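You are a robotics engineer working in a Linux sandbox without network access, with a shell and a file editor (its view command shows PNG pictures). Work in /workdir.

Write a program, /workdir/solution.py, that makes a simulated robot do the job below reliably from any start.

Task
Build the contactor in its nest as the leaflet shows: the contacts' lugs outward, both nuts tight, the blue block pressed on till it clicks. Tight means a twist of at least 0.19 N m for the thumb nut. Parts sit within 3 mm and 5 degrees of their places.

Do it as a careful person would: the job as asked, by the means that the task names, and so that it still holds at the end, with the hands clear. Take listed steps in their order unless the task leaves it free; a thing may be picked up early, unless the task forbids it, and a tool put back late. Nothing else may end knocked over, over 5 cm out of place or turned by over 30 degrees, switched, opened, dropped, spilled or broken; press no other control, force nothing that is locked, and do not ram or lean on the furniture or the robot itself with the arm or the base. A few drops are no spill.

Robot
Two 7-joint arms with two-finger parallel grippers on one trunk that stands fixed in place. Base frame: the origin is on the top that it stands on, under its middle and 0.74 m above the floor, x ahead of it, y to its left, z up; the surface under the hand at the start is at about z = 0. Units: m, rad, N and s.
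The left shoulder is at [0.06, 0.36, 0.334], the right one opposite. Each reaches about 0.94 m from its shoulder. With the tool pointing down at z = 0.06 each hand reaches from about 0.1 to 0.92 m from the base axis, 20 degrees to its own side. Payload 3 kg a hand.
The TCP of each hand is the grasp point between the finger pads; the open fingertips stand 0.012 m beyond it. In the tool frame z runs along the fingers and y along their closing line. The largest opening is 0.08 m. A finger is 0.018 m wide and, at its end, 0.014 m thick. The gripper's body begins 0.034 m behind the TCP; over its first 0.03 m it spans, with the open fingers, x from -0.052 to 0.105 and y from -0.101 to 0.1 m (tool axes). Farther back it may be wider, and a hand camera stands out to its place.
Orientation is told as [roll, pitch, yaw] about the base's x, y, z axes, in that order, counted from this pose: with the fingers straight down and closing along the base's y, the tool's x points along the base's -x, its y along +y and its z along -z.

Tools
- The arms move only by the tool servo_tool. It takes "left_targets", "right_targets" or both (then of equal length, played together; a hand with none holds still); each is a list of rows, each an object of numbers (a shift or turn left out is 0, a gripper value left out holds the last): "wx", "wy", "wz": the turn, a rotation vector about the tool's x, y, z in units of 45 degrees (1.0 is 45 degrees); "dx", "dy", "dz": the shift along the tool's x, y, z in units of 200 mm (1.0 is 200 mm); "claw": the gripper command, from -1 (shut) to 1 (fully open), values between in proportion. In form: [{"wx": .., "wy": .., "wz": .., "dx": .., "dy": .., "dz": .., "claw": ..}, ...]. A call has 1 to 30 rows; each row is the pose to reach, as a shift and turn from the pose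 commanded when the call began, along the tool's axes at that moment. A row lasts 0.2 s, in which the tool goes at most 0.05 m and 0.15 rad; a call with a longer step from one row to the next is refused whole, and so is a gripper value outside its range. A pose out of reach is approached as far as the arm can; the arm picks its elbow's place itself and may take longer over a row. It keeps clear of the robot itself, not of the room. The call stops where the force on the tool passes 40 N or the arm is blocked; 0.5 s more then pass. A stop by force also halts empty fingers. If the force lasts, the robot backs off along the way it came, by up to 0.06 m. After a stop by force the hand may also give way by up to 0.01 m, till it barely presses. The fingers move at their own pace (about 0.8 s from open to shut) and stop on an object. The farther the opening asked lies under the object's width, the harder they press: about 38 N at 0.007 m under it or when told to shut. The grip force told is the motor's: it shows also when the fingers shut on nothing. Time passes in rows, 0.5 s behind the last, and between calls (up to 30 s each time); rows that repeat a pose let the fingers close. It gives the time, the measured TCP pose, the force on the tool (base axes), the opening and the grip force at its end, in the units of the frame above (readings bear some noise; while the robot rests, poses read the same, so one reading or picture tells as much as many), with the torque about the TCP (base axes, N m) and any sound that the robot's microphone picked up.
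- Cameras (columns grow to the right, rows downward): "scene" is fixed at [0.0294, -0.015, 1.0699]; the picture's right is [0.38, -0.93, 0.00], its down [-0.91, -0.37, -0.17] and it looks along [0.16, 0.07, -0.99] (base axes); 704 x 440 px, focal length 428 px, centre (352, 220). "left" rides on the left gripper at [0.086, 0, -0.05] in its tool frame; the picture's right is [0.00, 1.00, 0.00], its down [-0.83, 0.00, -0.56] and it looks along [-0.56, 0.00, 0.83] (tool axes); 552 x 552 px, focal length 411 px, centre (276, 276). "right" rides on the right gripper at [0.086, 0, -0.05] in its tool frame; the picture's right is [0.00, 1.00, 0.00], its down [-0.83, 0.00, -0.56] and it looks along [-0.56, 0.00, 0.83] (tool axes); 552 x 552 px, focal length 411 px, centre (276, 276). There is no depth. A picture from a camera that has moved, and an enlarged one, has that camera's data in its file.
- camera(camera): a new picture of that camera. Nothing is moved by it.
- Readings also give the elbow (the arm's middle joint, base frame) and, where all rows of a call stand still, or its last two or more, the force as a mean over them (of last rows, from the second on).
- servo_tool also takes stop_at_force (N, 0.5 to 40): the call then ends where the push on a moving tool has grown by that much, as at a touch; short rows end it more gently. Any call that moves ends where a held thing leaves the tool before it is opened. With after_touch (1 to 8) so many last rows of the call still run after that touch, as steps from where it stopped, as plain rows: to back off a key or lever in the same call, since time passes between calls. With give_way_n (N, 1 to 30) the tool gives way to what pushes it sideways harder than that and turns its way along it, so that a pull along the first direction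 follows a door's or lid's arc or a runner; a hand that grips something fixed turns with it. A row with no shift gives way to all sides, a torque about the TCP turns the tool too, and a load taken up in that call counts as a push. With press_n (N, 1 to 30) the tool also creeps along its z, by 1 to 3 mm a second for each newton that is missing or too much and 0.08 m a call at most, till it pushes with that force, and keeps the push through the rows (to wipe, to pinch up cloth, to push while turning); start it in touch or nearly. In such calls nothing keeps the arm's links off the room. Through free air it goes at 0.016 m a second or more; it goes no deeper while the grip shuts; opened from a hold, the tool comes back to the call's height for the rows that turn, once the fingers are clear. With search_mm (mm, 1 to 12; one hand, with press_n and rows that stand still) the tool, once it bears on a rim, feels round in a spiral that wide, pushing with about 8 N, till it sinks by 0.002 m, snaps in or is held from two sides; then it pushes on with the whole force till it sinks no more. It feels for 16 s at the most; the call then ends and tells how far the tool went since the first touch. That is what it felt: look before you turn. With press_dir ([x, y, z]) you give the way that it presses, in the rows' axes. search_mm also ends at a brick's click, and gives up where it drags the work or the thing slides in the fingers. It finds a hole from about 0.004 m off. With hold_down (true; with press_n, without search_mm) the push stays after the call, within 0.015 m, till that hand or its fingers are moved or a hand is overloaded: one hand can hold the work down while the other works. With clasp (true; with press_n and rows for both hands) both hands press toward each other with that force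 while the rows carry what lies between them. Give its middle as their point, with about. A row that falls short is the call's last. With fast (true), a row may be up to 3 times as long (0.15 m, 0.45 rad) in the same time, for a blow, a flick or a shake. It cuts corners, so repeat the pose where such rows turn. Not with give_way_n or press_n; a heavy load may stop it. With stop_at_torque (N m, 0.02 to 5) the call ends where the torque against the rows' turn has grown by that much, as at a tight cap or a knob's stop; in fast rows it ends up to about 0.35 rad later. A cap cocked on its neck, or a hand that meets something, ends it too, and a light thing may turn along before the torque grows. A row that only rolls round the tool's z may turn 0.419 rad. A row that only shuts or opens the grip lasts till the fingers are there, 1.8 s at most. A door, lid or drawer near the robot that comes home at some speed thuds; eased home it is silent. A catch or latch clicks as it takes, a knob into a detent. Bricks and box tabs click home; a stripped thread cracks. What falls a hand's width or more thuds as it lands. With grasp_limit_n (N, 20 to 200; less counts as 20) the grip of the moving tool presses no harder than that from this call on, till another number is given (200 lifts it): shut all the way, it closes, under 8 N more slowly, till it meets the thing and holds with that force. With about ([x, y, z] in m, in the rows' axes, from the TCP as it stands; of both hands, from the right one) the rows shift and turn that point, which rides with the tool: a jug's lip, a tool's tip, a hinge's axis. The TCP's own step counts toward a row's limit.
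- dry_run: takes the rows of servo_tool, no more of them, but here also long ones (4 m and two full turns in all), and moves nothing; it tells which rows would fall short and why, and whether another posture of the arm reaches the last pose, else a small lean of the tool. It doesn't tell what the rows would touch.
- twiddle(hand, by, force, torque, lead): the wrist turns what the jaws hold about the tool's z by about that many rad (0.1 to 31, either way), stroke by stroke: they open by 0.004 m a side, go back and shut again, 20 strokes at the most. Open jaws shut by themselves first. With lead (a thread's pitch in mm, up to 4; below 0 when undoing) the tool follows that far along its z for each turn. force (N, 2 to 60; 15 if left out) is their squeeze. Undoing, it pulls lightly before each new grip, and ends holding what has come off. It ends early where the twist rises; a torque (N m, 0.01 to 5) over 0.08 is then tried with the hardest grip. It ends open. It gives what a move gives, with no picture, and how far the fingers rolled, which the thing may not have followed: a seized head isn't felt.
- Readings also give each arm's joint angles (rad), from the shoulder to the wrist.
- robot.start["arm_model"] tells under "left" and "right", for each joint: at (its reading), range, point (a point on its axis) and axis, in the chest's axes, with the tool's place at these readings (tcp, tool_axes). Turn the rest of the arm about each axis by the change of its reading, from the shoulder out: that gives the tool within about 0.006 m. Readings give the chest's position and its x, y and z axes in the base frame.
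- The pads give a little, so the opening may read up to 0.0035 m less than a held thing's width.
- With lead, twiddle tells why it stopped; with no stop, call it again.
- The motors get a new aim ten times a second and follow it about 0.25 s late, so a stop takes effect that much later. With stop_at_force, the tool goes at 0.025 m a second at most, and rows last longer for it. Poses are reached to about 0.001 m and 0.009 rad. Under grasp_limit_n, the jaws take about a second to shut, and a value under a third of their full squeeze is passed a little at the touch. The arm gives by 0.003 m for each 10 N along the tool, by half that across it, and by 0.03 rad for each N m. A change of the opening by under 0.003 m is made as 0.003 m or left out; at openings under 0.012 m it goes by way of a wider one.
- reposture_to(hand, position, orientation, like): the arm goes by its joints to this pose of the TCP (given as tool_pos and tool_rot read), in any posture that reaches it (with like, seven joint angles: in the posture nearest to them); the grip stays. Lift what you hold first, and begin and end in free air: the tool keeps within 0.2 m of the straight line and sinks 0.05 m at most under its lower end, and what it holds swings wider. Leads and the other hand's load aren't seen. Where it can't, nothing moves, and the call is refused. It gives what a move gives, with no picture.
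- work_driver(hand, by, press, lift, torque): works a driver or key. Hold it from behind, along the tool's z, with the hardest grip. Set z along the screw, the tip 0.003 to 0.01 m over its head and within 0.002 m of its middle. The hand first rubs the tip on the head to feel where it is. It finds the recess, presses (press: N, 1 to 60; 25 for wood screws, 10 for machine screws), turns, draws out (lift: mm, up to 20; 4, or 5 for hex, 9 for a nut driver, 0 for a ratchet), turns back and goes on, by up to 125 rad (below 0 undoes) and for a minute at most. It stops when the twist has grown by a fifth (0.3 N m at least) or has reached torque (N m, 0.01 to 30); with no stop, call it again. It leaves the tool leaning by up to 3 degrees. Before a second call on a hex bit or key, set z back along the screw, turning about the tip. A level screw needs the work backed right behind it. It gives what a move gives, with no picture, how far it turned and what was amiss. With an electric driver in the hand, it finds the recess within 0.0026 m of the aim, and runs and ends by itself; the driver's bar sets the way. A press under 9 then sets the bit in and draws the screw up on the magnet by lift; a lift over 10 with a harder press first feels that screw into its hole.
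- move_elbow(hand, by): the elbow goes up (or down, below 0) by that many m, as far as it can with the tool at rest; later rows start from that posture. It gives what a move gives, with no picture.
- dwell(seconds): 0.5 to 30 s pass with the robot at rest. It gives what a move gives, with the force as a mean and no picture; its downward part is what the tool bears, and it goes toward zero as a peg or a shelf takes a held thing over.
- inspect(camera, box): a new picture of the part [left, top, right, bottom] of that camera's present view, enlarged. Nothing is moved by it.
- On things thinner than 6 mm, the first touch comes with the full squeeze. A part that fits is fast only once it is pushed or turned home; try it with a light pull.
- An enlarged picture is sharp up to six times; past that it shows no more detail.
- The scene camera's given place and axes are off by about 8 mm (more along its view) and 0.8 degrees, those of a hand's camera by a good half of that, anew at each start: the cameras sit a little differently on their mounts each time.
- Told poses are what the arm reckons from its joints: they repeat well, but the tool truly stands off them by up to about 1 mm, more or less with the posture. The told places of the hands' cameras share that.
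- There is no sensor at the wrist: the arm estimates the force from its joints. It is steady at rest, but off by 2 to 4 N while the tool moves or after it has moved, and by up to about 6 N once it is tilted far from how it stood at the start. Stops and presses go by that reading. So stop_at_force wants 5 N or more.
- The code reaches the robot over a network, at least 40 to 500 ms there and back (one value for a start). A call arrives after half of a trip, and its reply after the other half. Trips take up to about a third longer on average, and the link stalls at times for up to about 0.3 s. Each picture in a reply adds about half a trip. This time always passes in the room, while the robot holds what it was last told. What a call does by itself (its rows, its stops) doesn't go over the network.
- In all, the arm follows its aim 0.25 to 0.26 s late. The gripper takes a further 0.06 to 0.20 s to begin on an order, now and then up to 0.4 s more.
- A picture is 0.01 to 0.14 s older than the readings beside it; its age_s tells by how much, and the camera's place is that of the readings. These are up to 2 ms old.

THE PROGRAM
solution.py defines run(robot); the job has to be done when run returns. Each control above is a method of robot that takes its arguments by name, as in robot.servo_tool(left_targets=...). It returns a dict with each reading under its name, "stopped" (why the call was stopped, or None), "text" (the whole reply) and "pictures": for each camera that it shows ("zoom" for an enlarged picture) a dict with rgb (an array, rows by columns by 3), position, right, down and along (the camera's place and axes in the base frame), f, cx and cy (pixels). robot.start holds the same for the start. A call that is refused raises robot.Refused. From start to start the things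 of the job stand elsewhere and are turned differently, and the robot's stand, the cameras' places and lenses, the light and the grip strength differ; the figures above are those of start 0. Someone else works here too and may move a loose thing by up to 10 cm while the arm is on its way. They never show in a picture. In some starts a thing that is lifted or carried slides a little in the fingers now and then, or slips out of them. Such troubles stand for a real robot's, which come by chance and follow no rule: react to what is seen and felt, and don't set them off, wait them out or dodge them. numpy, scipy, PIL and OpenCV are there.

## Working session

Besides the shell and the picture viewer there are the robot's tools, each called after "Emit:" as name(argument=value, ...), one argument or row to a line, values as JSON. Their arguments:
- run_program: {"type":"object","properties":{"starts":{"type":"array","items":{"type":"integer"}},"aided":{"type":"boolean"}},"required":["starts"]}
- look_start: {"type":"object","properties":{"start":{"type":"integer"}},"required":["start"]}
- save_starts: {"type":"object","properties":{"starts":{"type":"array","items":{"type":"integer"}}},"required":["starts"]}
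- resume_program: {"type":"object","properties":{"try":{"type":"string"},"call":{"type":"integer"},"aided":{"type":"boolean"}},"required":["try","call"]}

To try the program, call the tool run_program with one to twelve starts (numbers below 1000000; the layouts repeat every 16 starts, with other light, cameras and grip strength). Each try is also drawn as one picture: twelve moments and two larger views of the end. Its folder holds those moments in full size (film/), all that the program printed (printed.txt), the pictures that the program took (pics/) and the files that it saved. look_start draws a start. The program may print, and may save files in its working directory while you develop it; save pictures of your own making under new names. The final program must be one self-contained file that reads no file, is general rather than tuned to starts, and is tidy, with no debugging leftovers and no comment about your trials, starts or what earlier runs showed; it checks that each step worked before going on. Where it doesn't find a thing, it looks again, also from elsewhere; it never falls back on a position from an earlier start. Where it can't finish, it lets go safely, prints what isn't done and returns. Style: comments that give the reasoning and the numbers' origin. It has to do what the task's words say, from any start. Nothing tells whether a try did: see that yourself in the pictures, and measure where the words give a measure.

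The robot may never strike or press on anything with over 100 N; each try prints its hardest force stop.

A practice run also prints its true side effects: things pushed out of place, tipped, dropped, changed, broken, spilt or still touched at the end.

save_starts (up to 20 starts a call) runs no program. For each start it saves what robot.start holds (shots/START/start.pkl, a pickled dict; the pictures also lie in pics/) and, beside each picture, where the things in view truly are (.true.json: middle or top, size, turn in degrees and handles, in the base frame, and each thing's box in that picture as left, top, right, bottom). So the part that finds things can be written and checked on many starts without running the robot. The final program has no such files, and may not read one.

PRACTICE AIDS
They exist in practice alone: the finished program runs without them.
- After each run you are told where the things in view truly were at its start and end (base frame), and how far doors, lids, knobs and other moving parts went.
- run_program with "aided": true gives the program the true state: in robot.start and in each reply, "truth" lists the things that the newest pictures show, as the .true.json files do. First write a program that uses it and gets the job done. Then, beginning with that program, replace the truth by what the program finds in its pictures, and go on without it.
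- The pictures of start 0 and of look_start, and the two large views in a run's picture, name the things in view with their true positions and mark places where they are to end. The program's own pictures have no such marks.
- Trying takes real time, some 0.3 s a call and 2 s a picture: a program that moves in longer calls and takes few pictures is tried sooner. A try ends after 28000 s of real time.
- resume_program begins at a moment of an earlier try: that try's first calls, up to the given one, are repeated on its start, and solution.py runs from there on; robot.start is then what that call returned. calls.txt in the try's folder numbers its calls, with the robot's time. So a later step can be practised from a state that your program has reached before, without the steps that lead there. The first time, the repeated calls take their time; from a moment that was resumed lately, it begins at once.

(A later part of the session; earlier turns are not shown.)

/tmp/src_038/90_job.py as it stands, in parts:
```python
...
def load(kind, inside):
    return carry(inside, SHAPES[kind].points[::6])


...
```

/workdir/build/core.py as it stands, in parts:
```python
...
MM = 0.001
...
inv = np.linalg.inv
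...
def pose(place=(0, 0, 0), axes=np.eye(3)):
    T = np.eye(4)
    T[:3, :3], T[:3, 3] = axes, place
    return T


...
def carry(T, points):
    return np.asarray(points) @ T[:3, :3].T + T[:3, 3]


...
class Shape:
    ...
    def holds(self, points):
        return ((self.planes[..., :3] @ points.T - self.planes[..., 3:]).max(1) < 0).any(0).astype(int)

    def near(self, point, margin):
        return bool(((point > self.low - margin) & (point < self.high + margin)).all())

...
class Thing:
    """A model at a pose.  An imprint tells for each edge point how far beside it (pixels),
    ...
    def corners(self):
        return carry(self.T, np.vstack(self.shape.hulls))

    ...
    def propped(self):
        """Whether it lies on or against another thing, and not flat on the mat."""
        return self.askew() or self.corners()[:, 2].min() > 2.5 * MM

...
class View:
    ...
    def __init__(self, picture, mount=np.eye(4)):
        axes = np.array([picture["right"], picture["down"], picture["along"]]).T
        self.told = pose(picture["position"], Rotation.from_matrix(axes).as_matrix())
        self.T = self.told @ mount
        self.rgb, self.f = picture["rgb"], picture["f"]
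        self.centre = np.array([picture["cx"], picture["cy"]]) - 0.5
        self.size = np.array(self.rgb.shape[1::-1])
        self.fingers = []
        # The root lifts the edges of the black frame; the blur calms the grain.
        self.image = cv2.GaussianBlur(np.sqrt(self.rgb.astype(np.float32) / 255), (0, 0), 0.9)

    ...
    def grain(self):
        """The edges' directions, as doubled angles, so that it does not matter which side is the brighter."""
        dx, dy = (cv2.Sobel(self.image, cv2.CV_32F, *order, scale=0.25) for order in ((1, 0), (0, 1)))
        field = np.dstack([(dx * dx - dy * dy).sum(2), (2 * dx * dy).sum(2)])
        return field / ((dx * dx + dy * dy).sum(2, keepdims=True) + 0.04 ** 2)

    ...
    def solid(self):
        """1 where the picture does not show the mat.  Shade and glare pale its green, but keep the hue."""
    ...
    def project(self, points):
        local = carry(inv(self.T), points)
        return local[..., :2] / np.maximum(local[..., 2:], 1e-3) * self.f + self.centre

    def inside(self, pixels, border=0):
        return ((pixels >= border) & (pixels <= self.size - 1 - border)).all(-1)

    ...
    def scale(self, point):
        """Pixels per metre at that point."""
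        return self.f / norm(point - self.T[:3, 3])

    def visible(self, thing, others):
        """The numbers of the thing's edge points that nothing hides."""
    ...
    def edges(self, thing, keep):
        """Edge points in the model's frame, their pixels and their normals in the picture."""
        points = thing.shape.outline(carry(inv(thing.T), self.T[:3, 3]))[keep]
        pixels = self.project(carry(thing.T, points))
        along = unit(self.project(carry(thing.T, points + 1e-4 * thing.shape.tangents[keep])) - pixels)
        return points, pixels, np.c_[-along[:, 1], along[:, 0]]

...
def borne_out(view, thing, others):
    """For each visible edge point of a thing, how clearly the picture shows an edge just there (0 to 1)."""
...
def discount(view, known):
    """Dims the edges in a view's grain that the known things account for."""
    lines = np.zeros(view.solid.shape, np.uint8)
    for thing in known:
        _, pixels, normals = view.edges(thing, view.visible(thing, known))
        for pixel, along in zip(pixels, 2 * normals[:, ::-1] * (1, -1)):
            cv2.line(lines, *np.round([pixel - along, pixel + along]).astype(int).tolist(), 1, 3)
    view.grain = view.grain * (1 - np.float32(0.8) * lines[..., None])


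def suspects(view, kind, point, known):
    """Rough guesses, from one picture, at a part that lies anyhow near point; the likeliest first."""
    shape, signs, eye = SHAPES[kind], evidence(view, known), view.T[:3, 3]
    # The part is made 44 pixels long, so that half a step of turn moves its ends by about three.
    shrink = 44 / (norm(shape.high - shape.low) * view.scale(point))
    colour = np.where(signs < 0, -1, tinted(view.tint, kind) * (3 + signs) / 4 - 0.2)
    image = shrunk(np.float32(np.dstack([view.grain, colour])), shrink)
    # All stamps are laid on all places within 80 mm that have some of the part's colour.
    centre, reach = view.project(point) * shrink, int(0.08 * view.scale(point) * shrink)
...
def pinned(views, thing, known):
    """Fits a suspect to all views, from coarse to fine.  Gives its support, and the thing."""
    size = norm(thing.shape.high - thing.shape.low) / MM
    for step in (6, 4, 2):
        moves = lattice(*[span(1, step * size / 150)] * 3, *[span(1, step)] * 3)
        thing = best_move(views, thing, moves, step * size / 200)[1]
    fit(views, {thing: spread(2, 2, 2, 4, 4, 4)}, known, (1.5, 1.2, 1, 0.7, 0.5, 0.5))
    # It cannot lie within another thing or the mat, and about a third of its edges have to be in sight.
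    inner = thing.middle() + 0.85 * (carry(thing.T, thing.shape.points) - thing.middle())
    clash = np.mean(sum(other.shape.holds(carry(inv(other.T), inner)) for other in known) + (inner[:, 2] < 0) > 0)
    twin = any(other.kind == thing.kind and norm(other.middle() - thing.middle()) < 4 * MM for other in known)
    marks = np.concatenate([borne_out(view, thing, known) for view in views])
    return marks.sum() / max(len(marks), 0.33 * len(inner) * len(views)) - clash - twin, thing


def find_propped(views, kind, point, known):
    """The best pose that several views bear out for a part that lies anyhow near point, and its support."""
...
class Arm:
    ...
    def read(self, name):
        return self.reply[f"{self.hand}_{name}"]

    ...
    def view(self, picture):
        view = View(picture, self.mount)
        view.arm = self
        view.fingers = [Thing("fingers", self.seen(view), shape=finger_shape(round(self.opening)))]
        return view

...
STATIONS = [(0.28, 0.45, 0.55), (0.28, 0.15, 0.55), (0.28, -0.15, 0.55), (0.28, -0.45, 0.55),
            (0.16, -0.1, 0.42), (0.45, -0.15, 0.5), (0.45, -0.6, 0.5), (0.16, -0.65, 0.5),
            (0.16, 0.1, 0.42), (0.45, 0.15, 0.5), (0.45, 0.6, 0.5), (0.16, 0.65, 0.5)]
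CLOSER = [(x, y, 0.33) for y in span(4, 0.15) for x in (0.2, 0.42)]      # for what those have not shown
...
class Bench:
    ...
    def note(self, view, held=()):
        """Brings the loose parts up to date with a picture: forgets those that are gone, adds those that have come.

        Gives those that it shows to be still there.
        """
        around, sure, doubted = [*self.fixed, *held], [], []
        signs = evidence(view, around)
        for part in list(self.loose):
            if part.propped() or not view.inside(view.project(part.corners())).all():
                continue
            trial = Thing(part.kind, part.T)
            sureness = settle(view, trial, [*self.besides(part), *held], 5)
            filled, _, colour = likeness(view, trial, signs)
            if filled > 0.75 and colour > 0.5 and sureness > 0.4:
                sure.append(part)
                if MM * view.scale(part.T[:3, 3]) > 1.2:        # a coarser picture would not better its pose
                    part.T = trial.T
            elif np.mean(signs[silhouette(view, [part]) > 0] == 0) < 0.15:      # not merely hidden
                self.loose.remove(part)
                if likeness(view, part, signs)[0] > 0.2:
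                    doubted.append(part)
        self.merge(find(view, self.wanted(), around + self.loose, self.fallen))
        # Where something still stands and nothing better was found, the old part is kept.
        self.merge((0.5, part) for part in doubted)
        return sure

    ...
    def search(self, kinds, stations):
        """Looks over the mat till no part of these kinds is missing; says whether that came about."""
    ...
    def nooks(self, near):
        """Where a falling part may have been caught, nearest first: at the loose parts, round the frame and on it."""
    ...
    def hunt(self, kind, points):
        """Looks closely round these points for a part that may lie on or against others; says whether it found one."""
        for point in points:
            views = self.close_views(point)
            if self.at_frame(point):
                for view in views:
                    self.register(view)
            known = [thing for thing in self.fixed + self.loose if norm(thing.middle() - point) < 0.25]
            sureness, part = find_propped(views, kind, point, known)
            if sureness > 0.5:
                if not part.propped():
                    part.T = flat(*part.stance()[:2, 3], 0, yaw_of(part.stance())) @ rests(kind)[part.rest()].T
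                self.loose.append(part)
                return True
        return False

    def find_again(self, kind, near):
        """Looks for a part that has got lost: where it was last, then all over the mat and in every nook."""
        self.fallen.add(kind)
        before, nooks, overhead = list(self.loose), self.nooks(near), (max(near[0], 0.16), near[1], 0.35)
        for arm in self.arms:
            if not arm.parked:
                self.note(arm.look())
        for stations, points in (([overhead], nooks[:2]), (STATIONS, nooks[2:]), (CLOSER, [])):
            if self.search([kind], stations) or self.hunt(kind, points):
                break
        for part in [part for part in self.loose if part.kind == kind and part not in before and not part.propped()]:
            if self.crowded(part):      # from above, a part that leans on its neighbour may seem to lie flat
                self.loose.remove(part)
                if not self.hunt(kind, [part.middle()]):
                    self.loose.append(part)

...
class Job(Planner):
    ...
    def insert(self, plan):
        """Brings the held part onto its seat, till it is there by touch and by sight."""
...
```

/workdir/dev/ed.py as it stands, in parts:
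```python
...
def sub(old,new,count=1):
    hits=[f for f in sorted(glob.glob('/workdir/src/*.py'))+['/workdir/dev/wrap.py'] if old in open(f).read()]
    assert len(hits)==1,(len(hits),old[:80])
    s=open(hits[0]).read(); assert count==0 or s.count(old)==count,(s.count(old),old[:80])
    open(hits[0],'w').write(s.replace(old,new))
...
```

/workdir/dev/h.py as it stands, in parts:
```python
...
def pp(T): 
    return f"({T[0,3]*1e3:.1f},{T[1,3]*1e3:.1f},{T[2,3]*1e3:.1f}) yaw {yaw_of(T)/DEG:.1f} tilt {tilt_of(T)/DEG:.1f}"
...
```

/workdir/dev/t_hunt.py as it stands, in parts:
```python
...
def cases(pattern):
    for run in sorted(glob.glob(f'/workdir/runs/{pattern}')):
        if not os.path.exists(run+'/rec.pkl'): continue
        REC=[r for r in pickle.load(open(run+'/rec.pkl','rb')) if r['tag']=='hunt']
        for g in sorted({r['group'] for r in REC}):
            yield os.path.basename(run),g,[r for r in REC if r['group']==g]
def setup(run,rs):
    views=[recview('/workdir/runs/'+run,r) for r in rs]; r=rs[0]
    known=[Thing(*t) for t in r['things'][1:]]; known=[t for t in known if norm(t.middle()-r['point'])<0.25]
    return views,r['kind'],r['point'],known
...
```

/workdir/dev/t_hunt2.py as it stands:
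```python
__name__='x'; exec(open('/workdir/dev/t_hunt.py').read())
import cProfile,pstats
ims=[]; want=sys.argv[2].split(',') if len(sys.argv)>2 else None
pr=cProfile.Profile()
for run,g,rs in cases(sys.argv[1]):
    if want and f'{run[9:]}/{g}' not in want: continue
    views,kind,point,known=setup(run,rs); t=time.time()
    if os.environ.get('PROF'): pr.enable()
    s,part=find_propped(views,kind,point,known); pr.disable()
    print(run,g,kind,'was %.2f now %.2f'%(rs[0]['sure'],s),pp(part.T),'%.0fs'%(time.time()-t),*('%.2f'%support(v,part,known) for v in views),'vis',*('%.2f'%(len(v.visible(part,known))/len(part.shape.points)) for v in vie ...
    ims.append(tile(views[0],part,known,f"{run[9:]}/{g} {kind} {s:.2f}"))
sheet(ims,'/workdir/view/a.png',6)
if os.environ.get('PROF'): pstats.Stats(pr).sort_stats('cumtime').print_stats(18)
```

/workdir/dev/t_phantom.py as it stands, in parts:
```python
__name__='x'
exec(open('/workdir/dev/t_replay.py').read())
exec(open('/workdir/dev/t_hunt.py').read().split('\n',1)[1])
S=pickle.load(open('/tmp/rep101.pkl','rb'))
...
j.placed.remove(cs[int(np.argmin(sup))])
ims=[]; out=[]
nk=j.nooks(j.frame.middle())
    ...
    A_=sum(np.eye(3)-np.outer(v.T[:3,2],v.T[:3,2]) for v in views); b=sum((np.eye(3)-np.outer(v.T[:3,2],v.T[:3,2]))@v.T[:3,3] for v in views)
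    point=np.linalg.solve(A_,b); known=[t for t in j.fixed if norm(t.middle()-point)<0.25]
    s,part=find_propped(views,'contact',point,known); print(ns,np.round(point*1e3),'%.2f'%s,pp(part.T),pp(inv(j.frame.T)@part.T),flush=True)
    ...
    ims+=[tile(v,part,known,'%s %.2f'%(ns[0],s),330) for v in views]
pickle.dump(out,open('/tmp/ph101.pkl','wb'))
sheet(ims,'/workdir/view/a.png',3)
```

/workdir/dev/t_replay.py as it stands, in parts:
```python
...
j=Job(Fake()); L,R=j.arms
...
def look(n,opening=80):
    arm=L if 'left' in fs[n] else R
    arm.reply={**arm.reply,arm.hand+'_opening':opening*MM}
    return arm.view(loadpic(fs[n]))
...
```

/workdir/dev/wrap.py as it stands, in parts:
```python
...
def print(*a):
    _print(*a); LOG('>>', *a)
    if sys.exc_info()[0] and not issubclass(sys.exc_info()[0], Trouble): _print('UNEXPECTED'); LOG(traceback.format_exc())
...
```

View /workdir/view/a.png

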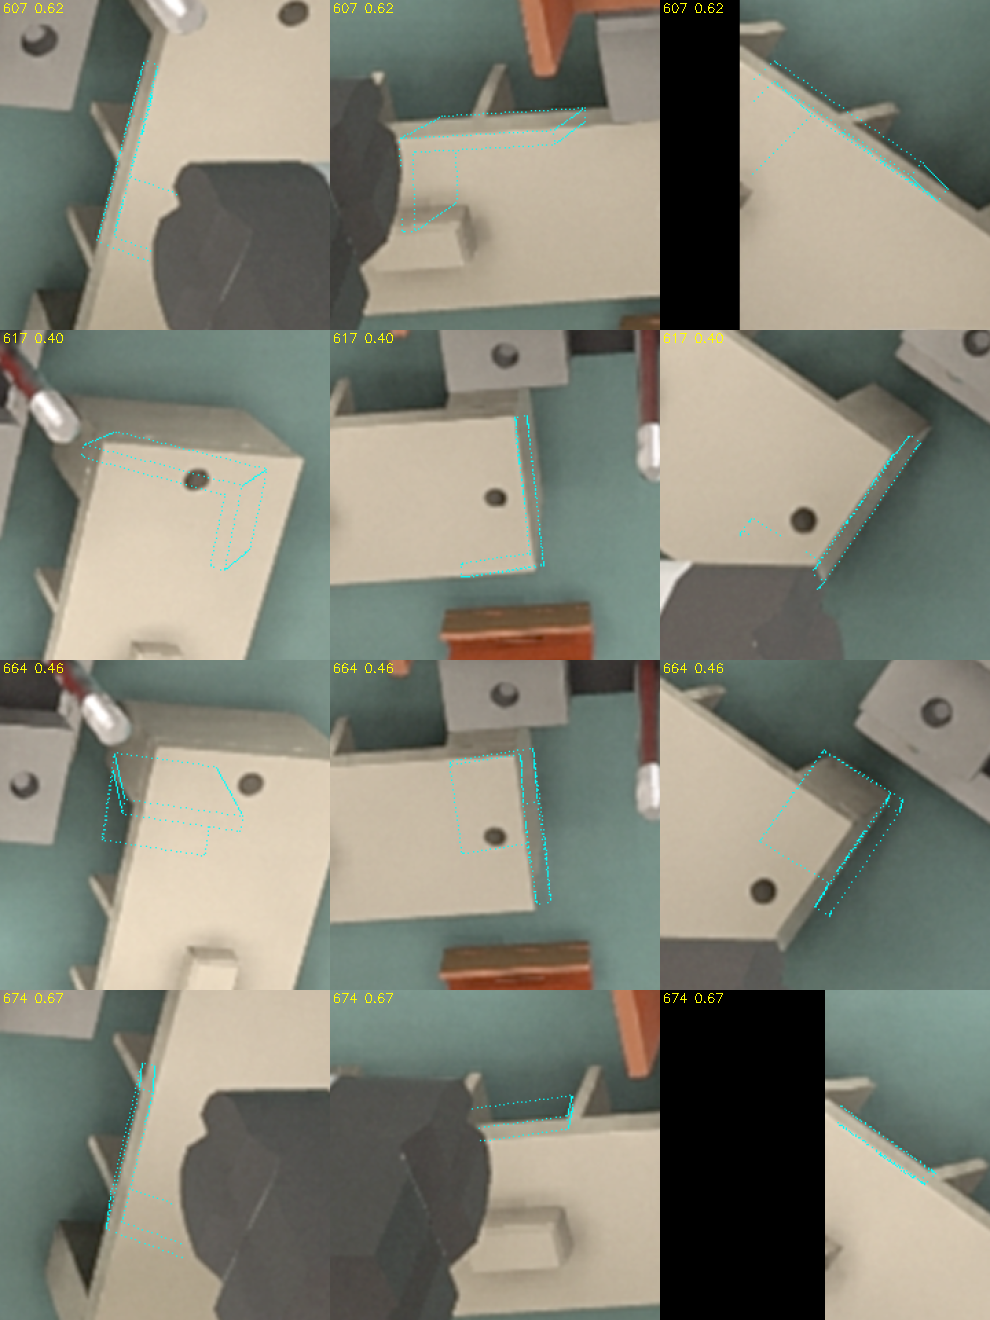

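```bash
cd /workdir; python3 - <<'E'
s=open('dev/t_phantom.py').read()
s=s.replace("ims=[]; out=[]","j.loose=[Thing(k,T) for k,T in S['loose'] if k in('chute','bridge','nut','block')]\nims=[]; out=[]").replace("for t in j.fixed if","for t in j.fixed+j.loose if")
open('dev/t_phantom.py','w').write(s)
E
python3 dev/t_phantom.py
```

```text
0.58922315
[0.87 0.95 0.8  0.42 0.9  0.82]
[np.float32(0.79), np.float32(0.74), np.float32(0.79)]
(607, 610, 613) [ 251. -199.   50.] 0.40 (193.6,-228.9,37.5) yaw 73.3 tilt 103.4 (-30.1,56.2,37.4) yaw -16.9 tilt 103.4
[np.float32(0.77), np.float32(0.76), np.float32(0.8)]
(617, 620, 623) [ 251. -198.   94.] 0.51 (211.4,-197.0,118.3) yaw 90.6 tilt 100.9 (1.7,38.3,118.2) yaw 0.5 tilt 100.9
[np.float32(0.77), np.float32(0.77), np.float32(0.8)]
(664, 668, 671) [ 251. -198.   94.] 0.33 (284.3,-112.4,107.0) yaw 9.7 tilt 134.7 (86.2,-34.8,107.0) yaw -80.4 tilt 134.7
[np.float32(0.79), np.float32(0.75), np.float32(0.79)]
(674, 677, 680) [ 251. -198.   47.] 0.46 (190.6,-201.3,31.0) yaw -85.2 tilt 87.9 (-2.5,59.2,30.9) yaw -175.3 tilt 87.9
```

View /workdir/view/a.png

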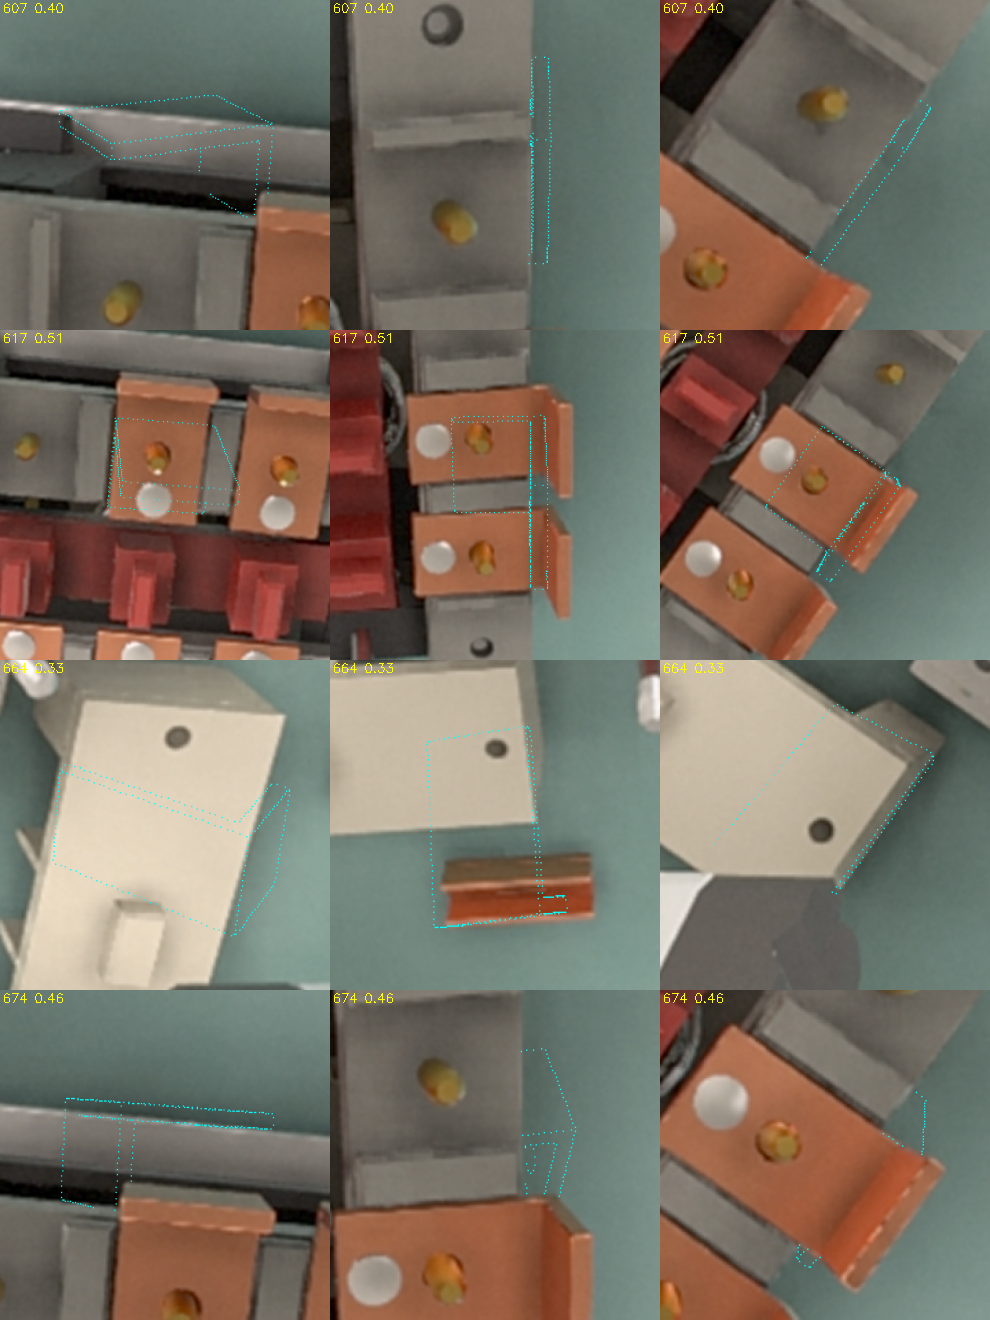

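```bash
cd /workdir; cat > dev/t_phantom2.py <<'E'
__name__='x'
exec(open('/workdir/dev/t_replay.py').read())
exec(open('/workdir/dev/t_hunt.py').read().split('\n',1)[1])
def lines_of(view,known):
    lines = np.zeros(view.solid.shape, np.uint8)
    for thing in known:
        _, pixels, normals = view.edges(thing, view.visible(thing, known))
        for pixel, along in zip(pixels, 2 * normals[:, ::-1] * (1, -1)):
            cv2.line(lines, *np.round([pixel - along, pixel + along]).astype(int).tolist(), 1, 3)
    return lines
def scores(views,thing,known):
    m,e,t=[],[],[]
    for v in views:
        keep=v.visible(thing,known)
        if len(keep)==0: continue
        px=v.edges(thing,keep)[1].round().astype(int)
        m.append(borne_out(v,thing,known)); e.append(lines_of(v,known)[px[:,1],px[:,0]])
    m,e=np.concatenate(m),np.concatenate(e); n=max(len(m),0.33*len(thing.shape.points)*len(views))
    pts=carry(thing.T,thing.shape.points)
    gap=[g for g in (1,2,3,4,6,9,15,30) if pts[:,2].min()<g*MM or any(np.any(o.shape.holds(carry(inv(o.T),pts-(0,0,h*MM)))) for o in known for h in np.arange(0,g+.1,1))]
    return 'all %.2f half %.2f excl %.2f expl %.2f gap %s'%(m.sum()/n,(m*(1-0.5*e)).sum()/n,(m*(1-e)).sum()/max(n-e.sum(),1),e.mean(),gap[:1])
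for o in pickle.load(open('/tmp/ph101.pkl','rb')):
    views=[look(n) for n in o['ns']]
    for v,T,F in zip(views,o['T'],o['F']): v.T=T; v.fingers[0].T=F
    print(o['ns'],scores(views,Thing('contact',o['part']),[Thing(*k) for k in o['known']]))
for pat in ('033_*','034_*','041_*','044_*'):
  for run,g,rs in cases(pat):
    if rs[0]['sure']<0.35: continue
    views,kind,point,known=setup(run,rs); t=Thing(*rs[0]['things'][0])
    print(run,g,kind,'was %.2f'%rs[0]['sure'],scores(views,t,known),pp(t.T),flush=True)
E
python3 dev/t_phantom2.py; cat src/25_shapes.py
```

```text
(607, 610, 613) all 0.45 half 0.27 excl 0.16 expl 0.50 gap [1]
(617, 620, 623) all 0.51 half 0.34 excl 0.44 expl 0.59 gap [30]
(664, 668, 671) all 0.33 half 0.27 excl 0.28 expl 0.25 gap []
(674, 677, 680) all 0.46 half 0.35 excl 0.43 expl 0.45 gap [9]
033_start0 110 contact was 0.69 all 0.69 half 0.60 excl 0.72 expl 0.29 gap [1] (251.7,-167.1,10.0) yaw 62.8 tilt 3.2
033_start10 175 contact was 0.60 all 0.60 half 0.50 excl 0.60 expl 0.34 gap [1] (288.2,-228.6,11.4) yaw 102.4 tilt 2.3
033_start10 196 bridge was 0.48 all 0.52 half 0.50 excl 0.52 expl 0.10 gap [1] (388.2,-347.0,8.6) yaw 141.8 tilt 29.7
033_start11 198 nut was 0.86 all 0.86 half 0.71 excl 0.87 expl 0.34 gap [1] (275.7,-131.3,25.9) yaw -2.9 tilt 0.6
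033_start3 55 spring was 0.61 all 0.61 half 0.56 excl 0.61 expl 0.15 gap [1] (329.4,-246.7,1.0) yaw -9.5 tilt 1.8
033_start3 77 carrier was 0.80 all 0.80 half 0.74 excl 0.81 expl 0.15 gap [2] (221.0,-226.9,9.3) yaw 72.9 tilt 13.1
033_start3 114 rail was 0.80 all 0.80 half 0.78 excl 0.79 expl 0.03 gap [1] (198.7,-54.8,7.3) yaw 81.9 tilt 36.5
033_start3 186 contact was 0.44 all 0.68 half 0.56 excl 0.70 expl 0.38 gap [1] (328.6,-22.2,90.8) yaw 13.6 tilt 151.4
033_start3 189 contact was 0.58 all 0.82 half 0.67 excl 0.81 expl 0.36 gap [1] (328.4,-22.0,91.0) yaw 14.2 tilt 154.6
033_start6 194 bridge was 0.69 all 0.20 half 0.20 excl 0.20 expl 0.00 gap [1] (313.2,85.6,21.7) yaw -155.9 tilt 124.7
033_start6 202 bridge was 0.44 all 0.37 half 0.32 excl 0.31 expl 0.30 gap [1] (339.9,-0.2,25.7) yaw -179.9 tilt 95.7
033_start6 256 bridge was 0.35 all 0.26 half 0.26 excl 0.26 expl 0.00 gap [15] (500.0,68.6,35.2) yaw -96.5 tilt 125.9
033_start9 46 coil was 0.76 all 0.75 half 0.66 excl 0.75 expl 0.24 gap [1] (283.0,-44.4,32.7) yaw -102.4 tilt 66.8
033_start9 57 coil was 0.79 all 0.78 half 0.68 excl 0.78 expl 0.25 gap [1] (258.0,-38.3,43.5) yaw 77.5 tilt 113.1
033_start9 68 coil was 0.78 all 0.77 half 0.68 excl 0.78 expl 0.24 gap [1] (258.0,-38.3,43.5) yaw 77.5 tilt 113.2
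033_start9 79 coil was 0.78 all 0.78 half 0.68 excl 0.78 expl 0.24 gap [1] (283.0,-44.3,32.6) yaw -102.5 tilt 66.9
033_start9 90 coil was 0.79 all 0.79 half 0.69 excl 0.78 expl 0.25 gap [1] (258.0,-38.3,43.5) yaw 77.5 tilt 113.2
033_start9 101 coil was 0.79 all 0.79 half 0.69 excl 0.79 expl 0.25 gap [1] (282.9,-44.3,32.6) yaw -102.4 tilt 66.9
033_start9 112 coil was 0.76 all 0.76 half 0.66 excl 0.75 expl 0.25 gap [1] (258.0,-38.3,43.6) yaw 77.5 tilt 113.2
034_start44 165 bridge was 0.37 all 0.46 half 0.29 excl 0.30 expl 0.61 gap [1] (266.8,137.4,91.7) yaw 179.6 tilt 62.8
034_start44 188 bridge was 0.41 all 0.45 half 0.27 excl 0.24 expl 0.62 gap [1] (297.5,156.8,100.2) yaw -155.5 tilt 78.5
034_start44 211 bridge was 0.42 all 0.42 half 0.24 excl 0.18 expl 0.60 gap [1] (267.7,137.2,91.0) yaw 179.5 tilt 72.5
034_start44 234 bridge was 0.36 all 0.42 half 0.25 excl 0.23 expl 0.63 gap [1] (298.0,146.8,101.3) yaw -165.5 tilt 96.3
034_start44 257 bridge was 0.36 all 0.41 half 0.25 excl 0.25 expl 0.63 gap [1] (298.1,146.8,101.3) yaw -166.3 tilt 95.9
034_start53 93 rail was 0.77 all 0.77 half 0.76 excl 0.77 expl 0.02 gap [1] (162.9,-83.7,-0.4) yaw 19.2 tilt 0.4
041_start66 54 carrier was 0.79 all 0.79 half 0.78 excl 0.79 expl 0.04 gap [1] (384.2,305.8,11.4) yaw 88.2 tilt 93.2
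041_start69 138 contact was 0.84 all 0.84 half 0.84 excl 0.84 expl 0.00 gap [1] (439.3,-172.4,-0.1) yaw -101.3 tilt 1.9
044_start72 142 contact was 0.83 all 0.83 half 0.80 excl 0.83 expl 0.06 gap [1] (216.2,73.7,-0.1) yaw 54.0 tilt 1.0
SHAPES = {"frame": Shape(frame_model(), 2.5), "nest": Shape(nest_model(), 3),
          "stand": Shape(frame_model() + nest_model(), 3),
          "leaflet": Shape(leaflet_model(), 5), "plinth": Shape(plinth_model(), 5),
          "coil": Shape(coil_model()), "spring": Shape(spring_model()), "carrier": Shape(carrier_model()),
          "rail": Shape(rail_model()), "contact": Shape(contact_model(), 1), "bridge": Shape(bridge_model(), 1),
          "chute": Shape(chute_model()), "nut": Shape(nut_model(), 1), "block": Shape(block_model())}

# The turn after which a thing looks the same again, in degrees; round things have none.
PERIODS = {"stand": 180, "leaflet": 180, "coil": 90, "spring": 0, "carrier": 180, "rail": 180,
           "contact": 360, "bridge": 180, "chute": 180, "nut": 0, "block": 180}

# Typical colours, as log(red / green) and log(blue / green).
TINTS = {"stand": (0.02, -0.03), "coil": (0.1, -0.2), "spring": (-0.05, -0.03), "carrier": (1.0, -0.05),
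         "rail": (0.02, -0.03), "contact": (0.5, -0.35), "bridge": (0.55, -0.35), "chute": (0.05, -0.12),
         "nut": (0.25, -0.85), "block": (-0.3, 0.35)}

# A part that has fallen lies turned about its x or its y axis.  For each such axis: the angles at
# which it can rest (degrees), a point where it can be pinched along that axis, and its width there.
X, Y = np.eye(3)[:2]
FALLS = {
    "coil": [(X, (90,), (0, 0, 14), 40)],
    "spring": [(X, (90,), (0, 0, 7), 31.6)],
    "carrier": [(X, (90,), (0, 0, 25), 73.8)],
    "rail": [(X, (90,), (0, 0, 26), 65)],
    "contact": [(X, (90, 207), (0, -12, 5), 20.8), (Y, (90,), (0, -16.5, 14), 2.9), (-Y, (90,), (0, -16.5, 14), 2.9)],
    "bridge": [(Y, (90, 180), (0, 0, 5), 45.8), (X, (90,), (0, 0, 5), 15.8)],
    "chute": [(X, (90,), (0, 0, 44), 22)],
    "nut": [(X, (90, 180), (0, 0, 9), 24.4)],
    "block": [(X, (90, 180), (0, 0, 13), 39.8), (Y, (90,), (0, 0, 13), 32)],
}
# T is the part's pose over its spot on the mat; a turn back about the axis leads to the rest numbered back.
Rest = namedtuple("Rest", "T axis point width back")


def grounded(kind, axes):
    """The pose of a part that is turned like this, with its middle over the origin and its lowest corner on the mat."""
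    shape = SHAPES[kind]
    return pose((*-axes[:2] @ shape.middle, -(np.vstack(shape.hulls) @ axes[2]).min()), axes)


@lru_cache(None)
def rests(kind):
    """The ways in which a thing can lie on the mat; number 0 is upright."""
    found = [Rest(np.eye(4), None, None, None, 0)]
    for axis, angles, point, width in FALLS.get(kind, ()):
        for i, angle in enumerate(angles):
            T = grounded(kind, turn(*axis * angle * DEG))
            found.append(Rest(T, axis, carry(T, np.array(point) * MM) / MM, width, len(found) - 1 if i else 0))
    return found
```

```bash
cd /workdir; cp -r src /tmp/src_046; cat dev/ed.py; python3 - <<'E'
import sys; sys.path.insert(0,'/workdir/dev')
from ed import *
sub('''    """Dims the edges in a view's grain that the known things account for."""
    lines = np.zeros(view.solid.shape, np.uint8)
''','''    """Marks the edges in a view that the known things account for, and dims them in its grain."""
    view.accounted = lines = np.zeros(view.solid.shape, np.uint8)
''')
sub('''def suspects(view, kind, point, known):''','''def newly_borne_out(view, thing, known):
    """As borne_out, but edges that are accounted for count half: those of the assembly suit many a false pose."""
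    columns, rows = np.round(view.edges(thing, view.visible(thing, known))[1]).astype(int).T
    return borne_out(view, thing, known) * (1 - 0.5 * view.accounted[rows, columns])


def suspects(view, kind, point, known):''')
sub('''np.concatenate([borne_out(view, thing, known) for view in views])''','''np.concatenate([newly_borne_out(view, thing, known) for view in views])''')
sub('''            sureness, part = find_propped(views, kind, point, known)
            if sureness > 0.5:''','''            sureness, part = find_propped(views, kind, point, known)
            if sureness > 0.45:''')
sub('''        self.fingers = []
''','''        self.fingers, self.accounted = [], None
''')
sub('''            if part.propped() or not view.inside(view.project(part.corners())).all():
                continue
''','''            scale = MM * view.scale(part.T[:3, 3])      # under a pixel to the millimetre, a part is not judged
            if part.propped() or scale < 1 or not view.inside(view.project(part.corners())).all():
                continue
''')
sub('''                if MM * view.scale(part.T[:3, 3]) > 1.2:        # a coarser picture would not better its pose''','''                if scale > 1.2:     # a coarser picture would not better its pose''')
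sub('''        before, nooks, overhead = list(self.loose), self.nooks(near), (max(near[0], 0.16), near[1], 0.35)
''','''        before, overhead = list(self.loose), (max(near[0], 0.16), near[1], 0.35)
''')
sub('''        for stations, points in (([overhead], nooks[:2]), (STATIONS, nooks[2:]), (CLOSER, [])):
            if self.search([kind], stations) or self.hunt(kind, points):
                break
''','''        if not (self.search([kind], [overhead, *STATIONS]) or self.hunt(kind, self.nooks(near))):
            self.search([kind], CLOSER)
''')
E
diff -r /tmp/src_046 src; python3 dev/t_phantom.py; python3 dev/t_hunt2.py '033_start[013]*' 0/110,10/175,10/196,11/198,3/55,3/186,3/189,3/111
```

```text
import glob
def sub(old,new,count=1):
    hits=[f for f in sorted(glob.glob('/workdir/src/*.py'))+['/workdir/dev/wrap.py'] if old in open(f).read()]
    assert len(hits)==1,(len(hits),old[:80])
    s=open(hits[0]).read(); assert count==0 or s.count(old)==count,(s.count(old),old[:80])
    open(hits[0],'w').write(s.replace(old,new))
def block(start,end,new):
    "replaces from start up to (not including) end"
    hits=[f for f in sorted(glob.glob('/workdir/src/*.py'))+['/workdir/dev/wrap.py'] if start in open(f).read()]
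    assert len(hits)==1,(len(hits),start)
    s=open(hits[0]).read(); assert s.count(start)==1,start; i=s.index(start); j=s.index(end,i+len(start)) if end else len(s)
    open(hits[0],'w').write(s[:i]+new+s[j:])
diff -r /tmp/src_046/30_vision.py src/30_vision.py
50c50
<         self.fingers = []
---
>         self.fingers, self.accounted = [], None
diff -r /tmp/src_046/40_finding.py src/40_finding.py
168,169c168,169
<     """Dims the edges in a view's grain that the known things account for."""
<     lines = np.zeros(view.solid.shape, np.uint8)
---
>     """Marks the edges in a view that the known things account for, and dims them in its grain."""
>     view.accounted = lines = np.zeros(view.solid.shape, np.uint8)
176a177,182
> def newly_borne_out(view, thing, known):
>     """As borne_out, but edges that are accounted for count half: those of the assembly suit many a false pose."""
>     columns, rows = np.round(view.edges(thing, view.visible(thing, known))[1]).astype(int).T
>     return borne_out(view, thing, known) * (1 - 0.5 * view.accounted[rows, columns])
> 
> 
229c235
<     marks = np.concatenate([borne_out(view, thing, known) for view in views])
---
>     marks = np.concatenate([newly_borne_out(view, thing, known) for view in views])
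diff -r /tmp/src_046/80_bench.py src/80_bench.py
168c168,169
<             if part.propped() or not view.inside(view.project(part.corners())).all():
---
>             scale = MM * view.scale(part.T[:3, 3])      # under a pixel to the millimetre, a part is not judged
>             if part.propped() or scale < 1 or not view.inside(view.project(part.corners())).all():
175c176
<                 if MM * view.scale(part.T[:3, 3]) > 1.2:        # a coarser picture would not better its pose
---
>                 if scale > 1.2:     # a coarser picture would not better its pose
234c235
<             if sureness > 0.5:
---
>             if sureness > 0.45:
244c245
<         before, nooks, overhead = list(self.loose), self.nooks(near), (max(near[0], 0.16), near[1], 0.35)
---
>         before, overhead = list(self.loose), (max(near[0], 0.16), near[1], 0.35)
248,250c249,250
<         for stations, points in (([overhead], nooks[:2]), (STATIONS, nooks[2:]), (CLOSER, [])):
<             if self.search([kind], stations) or self.hunt(kind, points):
<                 break
---
>         if not (self.search([kind], [overhead, *STATIONS]) or self.hunt(kind, self.nooks(near))):
>             self.search([kind], CLOSER)
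0.58922315
[0.87 0.95 0.8  0.42 0.9  0.82]
[np.float32(0.79), np.float32(0.74), np.float32(0.79)]
(607, 610, 613) [ 251. -199.   50.] 0.27 (263.1,-116.0,75.3) yaw 3.5 tilt 146.9 (82.7,-13.5,75.2) yaw -86.6 tilt 146.9
[np.float32(0.77), np.float32(0.76), np.float32(0.8)]
(617, 620, 623) [ 251. -198.   94.] 0.34 (211.4,-197.0,118.3) yaw 90.6 tilt 100.9 (1.7,38.3,118.2) yaw 0.5 tilt 100.9
[np.float32(0.77), np.float32(0.77), np.float32(0.8)]
(664, 668, 671) [ 251. -198.   94.] 0.27 (282.1,-117.2,111.2) yaw 23.0 tilt 127.3 (81.3,-32.6,111.1) yaw -67.2 tilt 127.3
[np.float32(0.79), np.float32(0.75), np.float32(0.79)]
(674, 677, 680) [ 251. -198.   47.] 0.35 (190.6,-201.3,31.0) yaw -85.2 tilt 87.9 (-2.5,59.2,30.9) yaw -175.3 tilt 87.9
033_start0 110 contact was 0.69 now 0.60 (251.7,-167.1,10.0) yaw 62.8 tilt 3.2 18s 0.65 0.75 0.67 vis 0.80 0.73 0.75
033_start10 175 contact was 0.60 now 0.52 (288.2,-228.6,11.5) yaw 102.4 tilt 2.6 17s 0.48 0.78 0.62 vis 0.80 0.80 0.75
033_start10 196 bridge was 0.48 now 0.62 (388.3,-347.7,8.8) yaw 141.6 tilt 22.9 17s 0.76 0.46 0.77 vis 0.74 0.87 0.74
033_start11 198 nut was 0.86 now 0.71 (276.1,-130.9,25.7) yaw 15.6 tilt 2.3 8s 0.86 0.94 0.74 vis 0.71 0.71 0.77
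033_start3 55 spring was 0.61 now 0.56 (329.5,-246.7,0.9) yaw 5.8 tilt 2.1 10s 0.62 0.59 0.60 vis 0.98 0.99 0.99
033_start3 111 rail was 0.32 now 0.26 (232.4,-71.8,58.9) yaw 70.8 tilt 116.2 24s 0.11 0.32 0.34 vis 0.46 0.53 0.74
033_start3 186 contact was 0.44 now 0.70 (328.0,-19.9,90.0) yaw -165.8 tilt 154.4 16s 0.92 0.94 0.89 vis 0.59 0.59 0.59
033_start3 189 contact was 0.58 now 0.66 (327.9,-19.9,90.0) yaw -165.9 tilt 153.6 16s 0.94 0.72 0.80 vis 0.59 0.59 0.59
```

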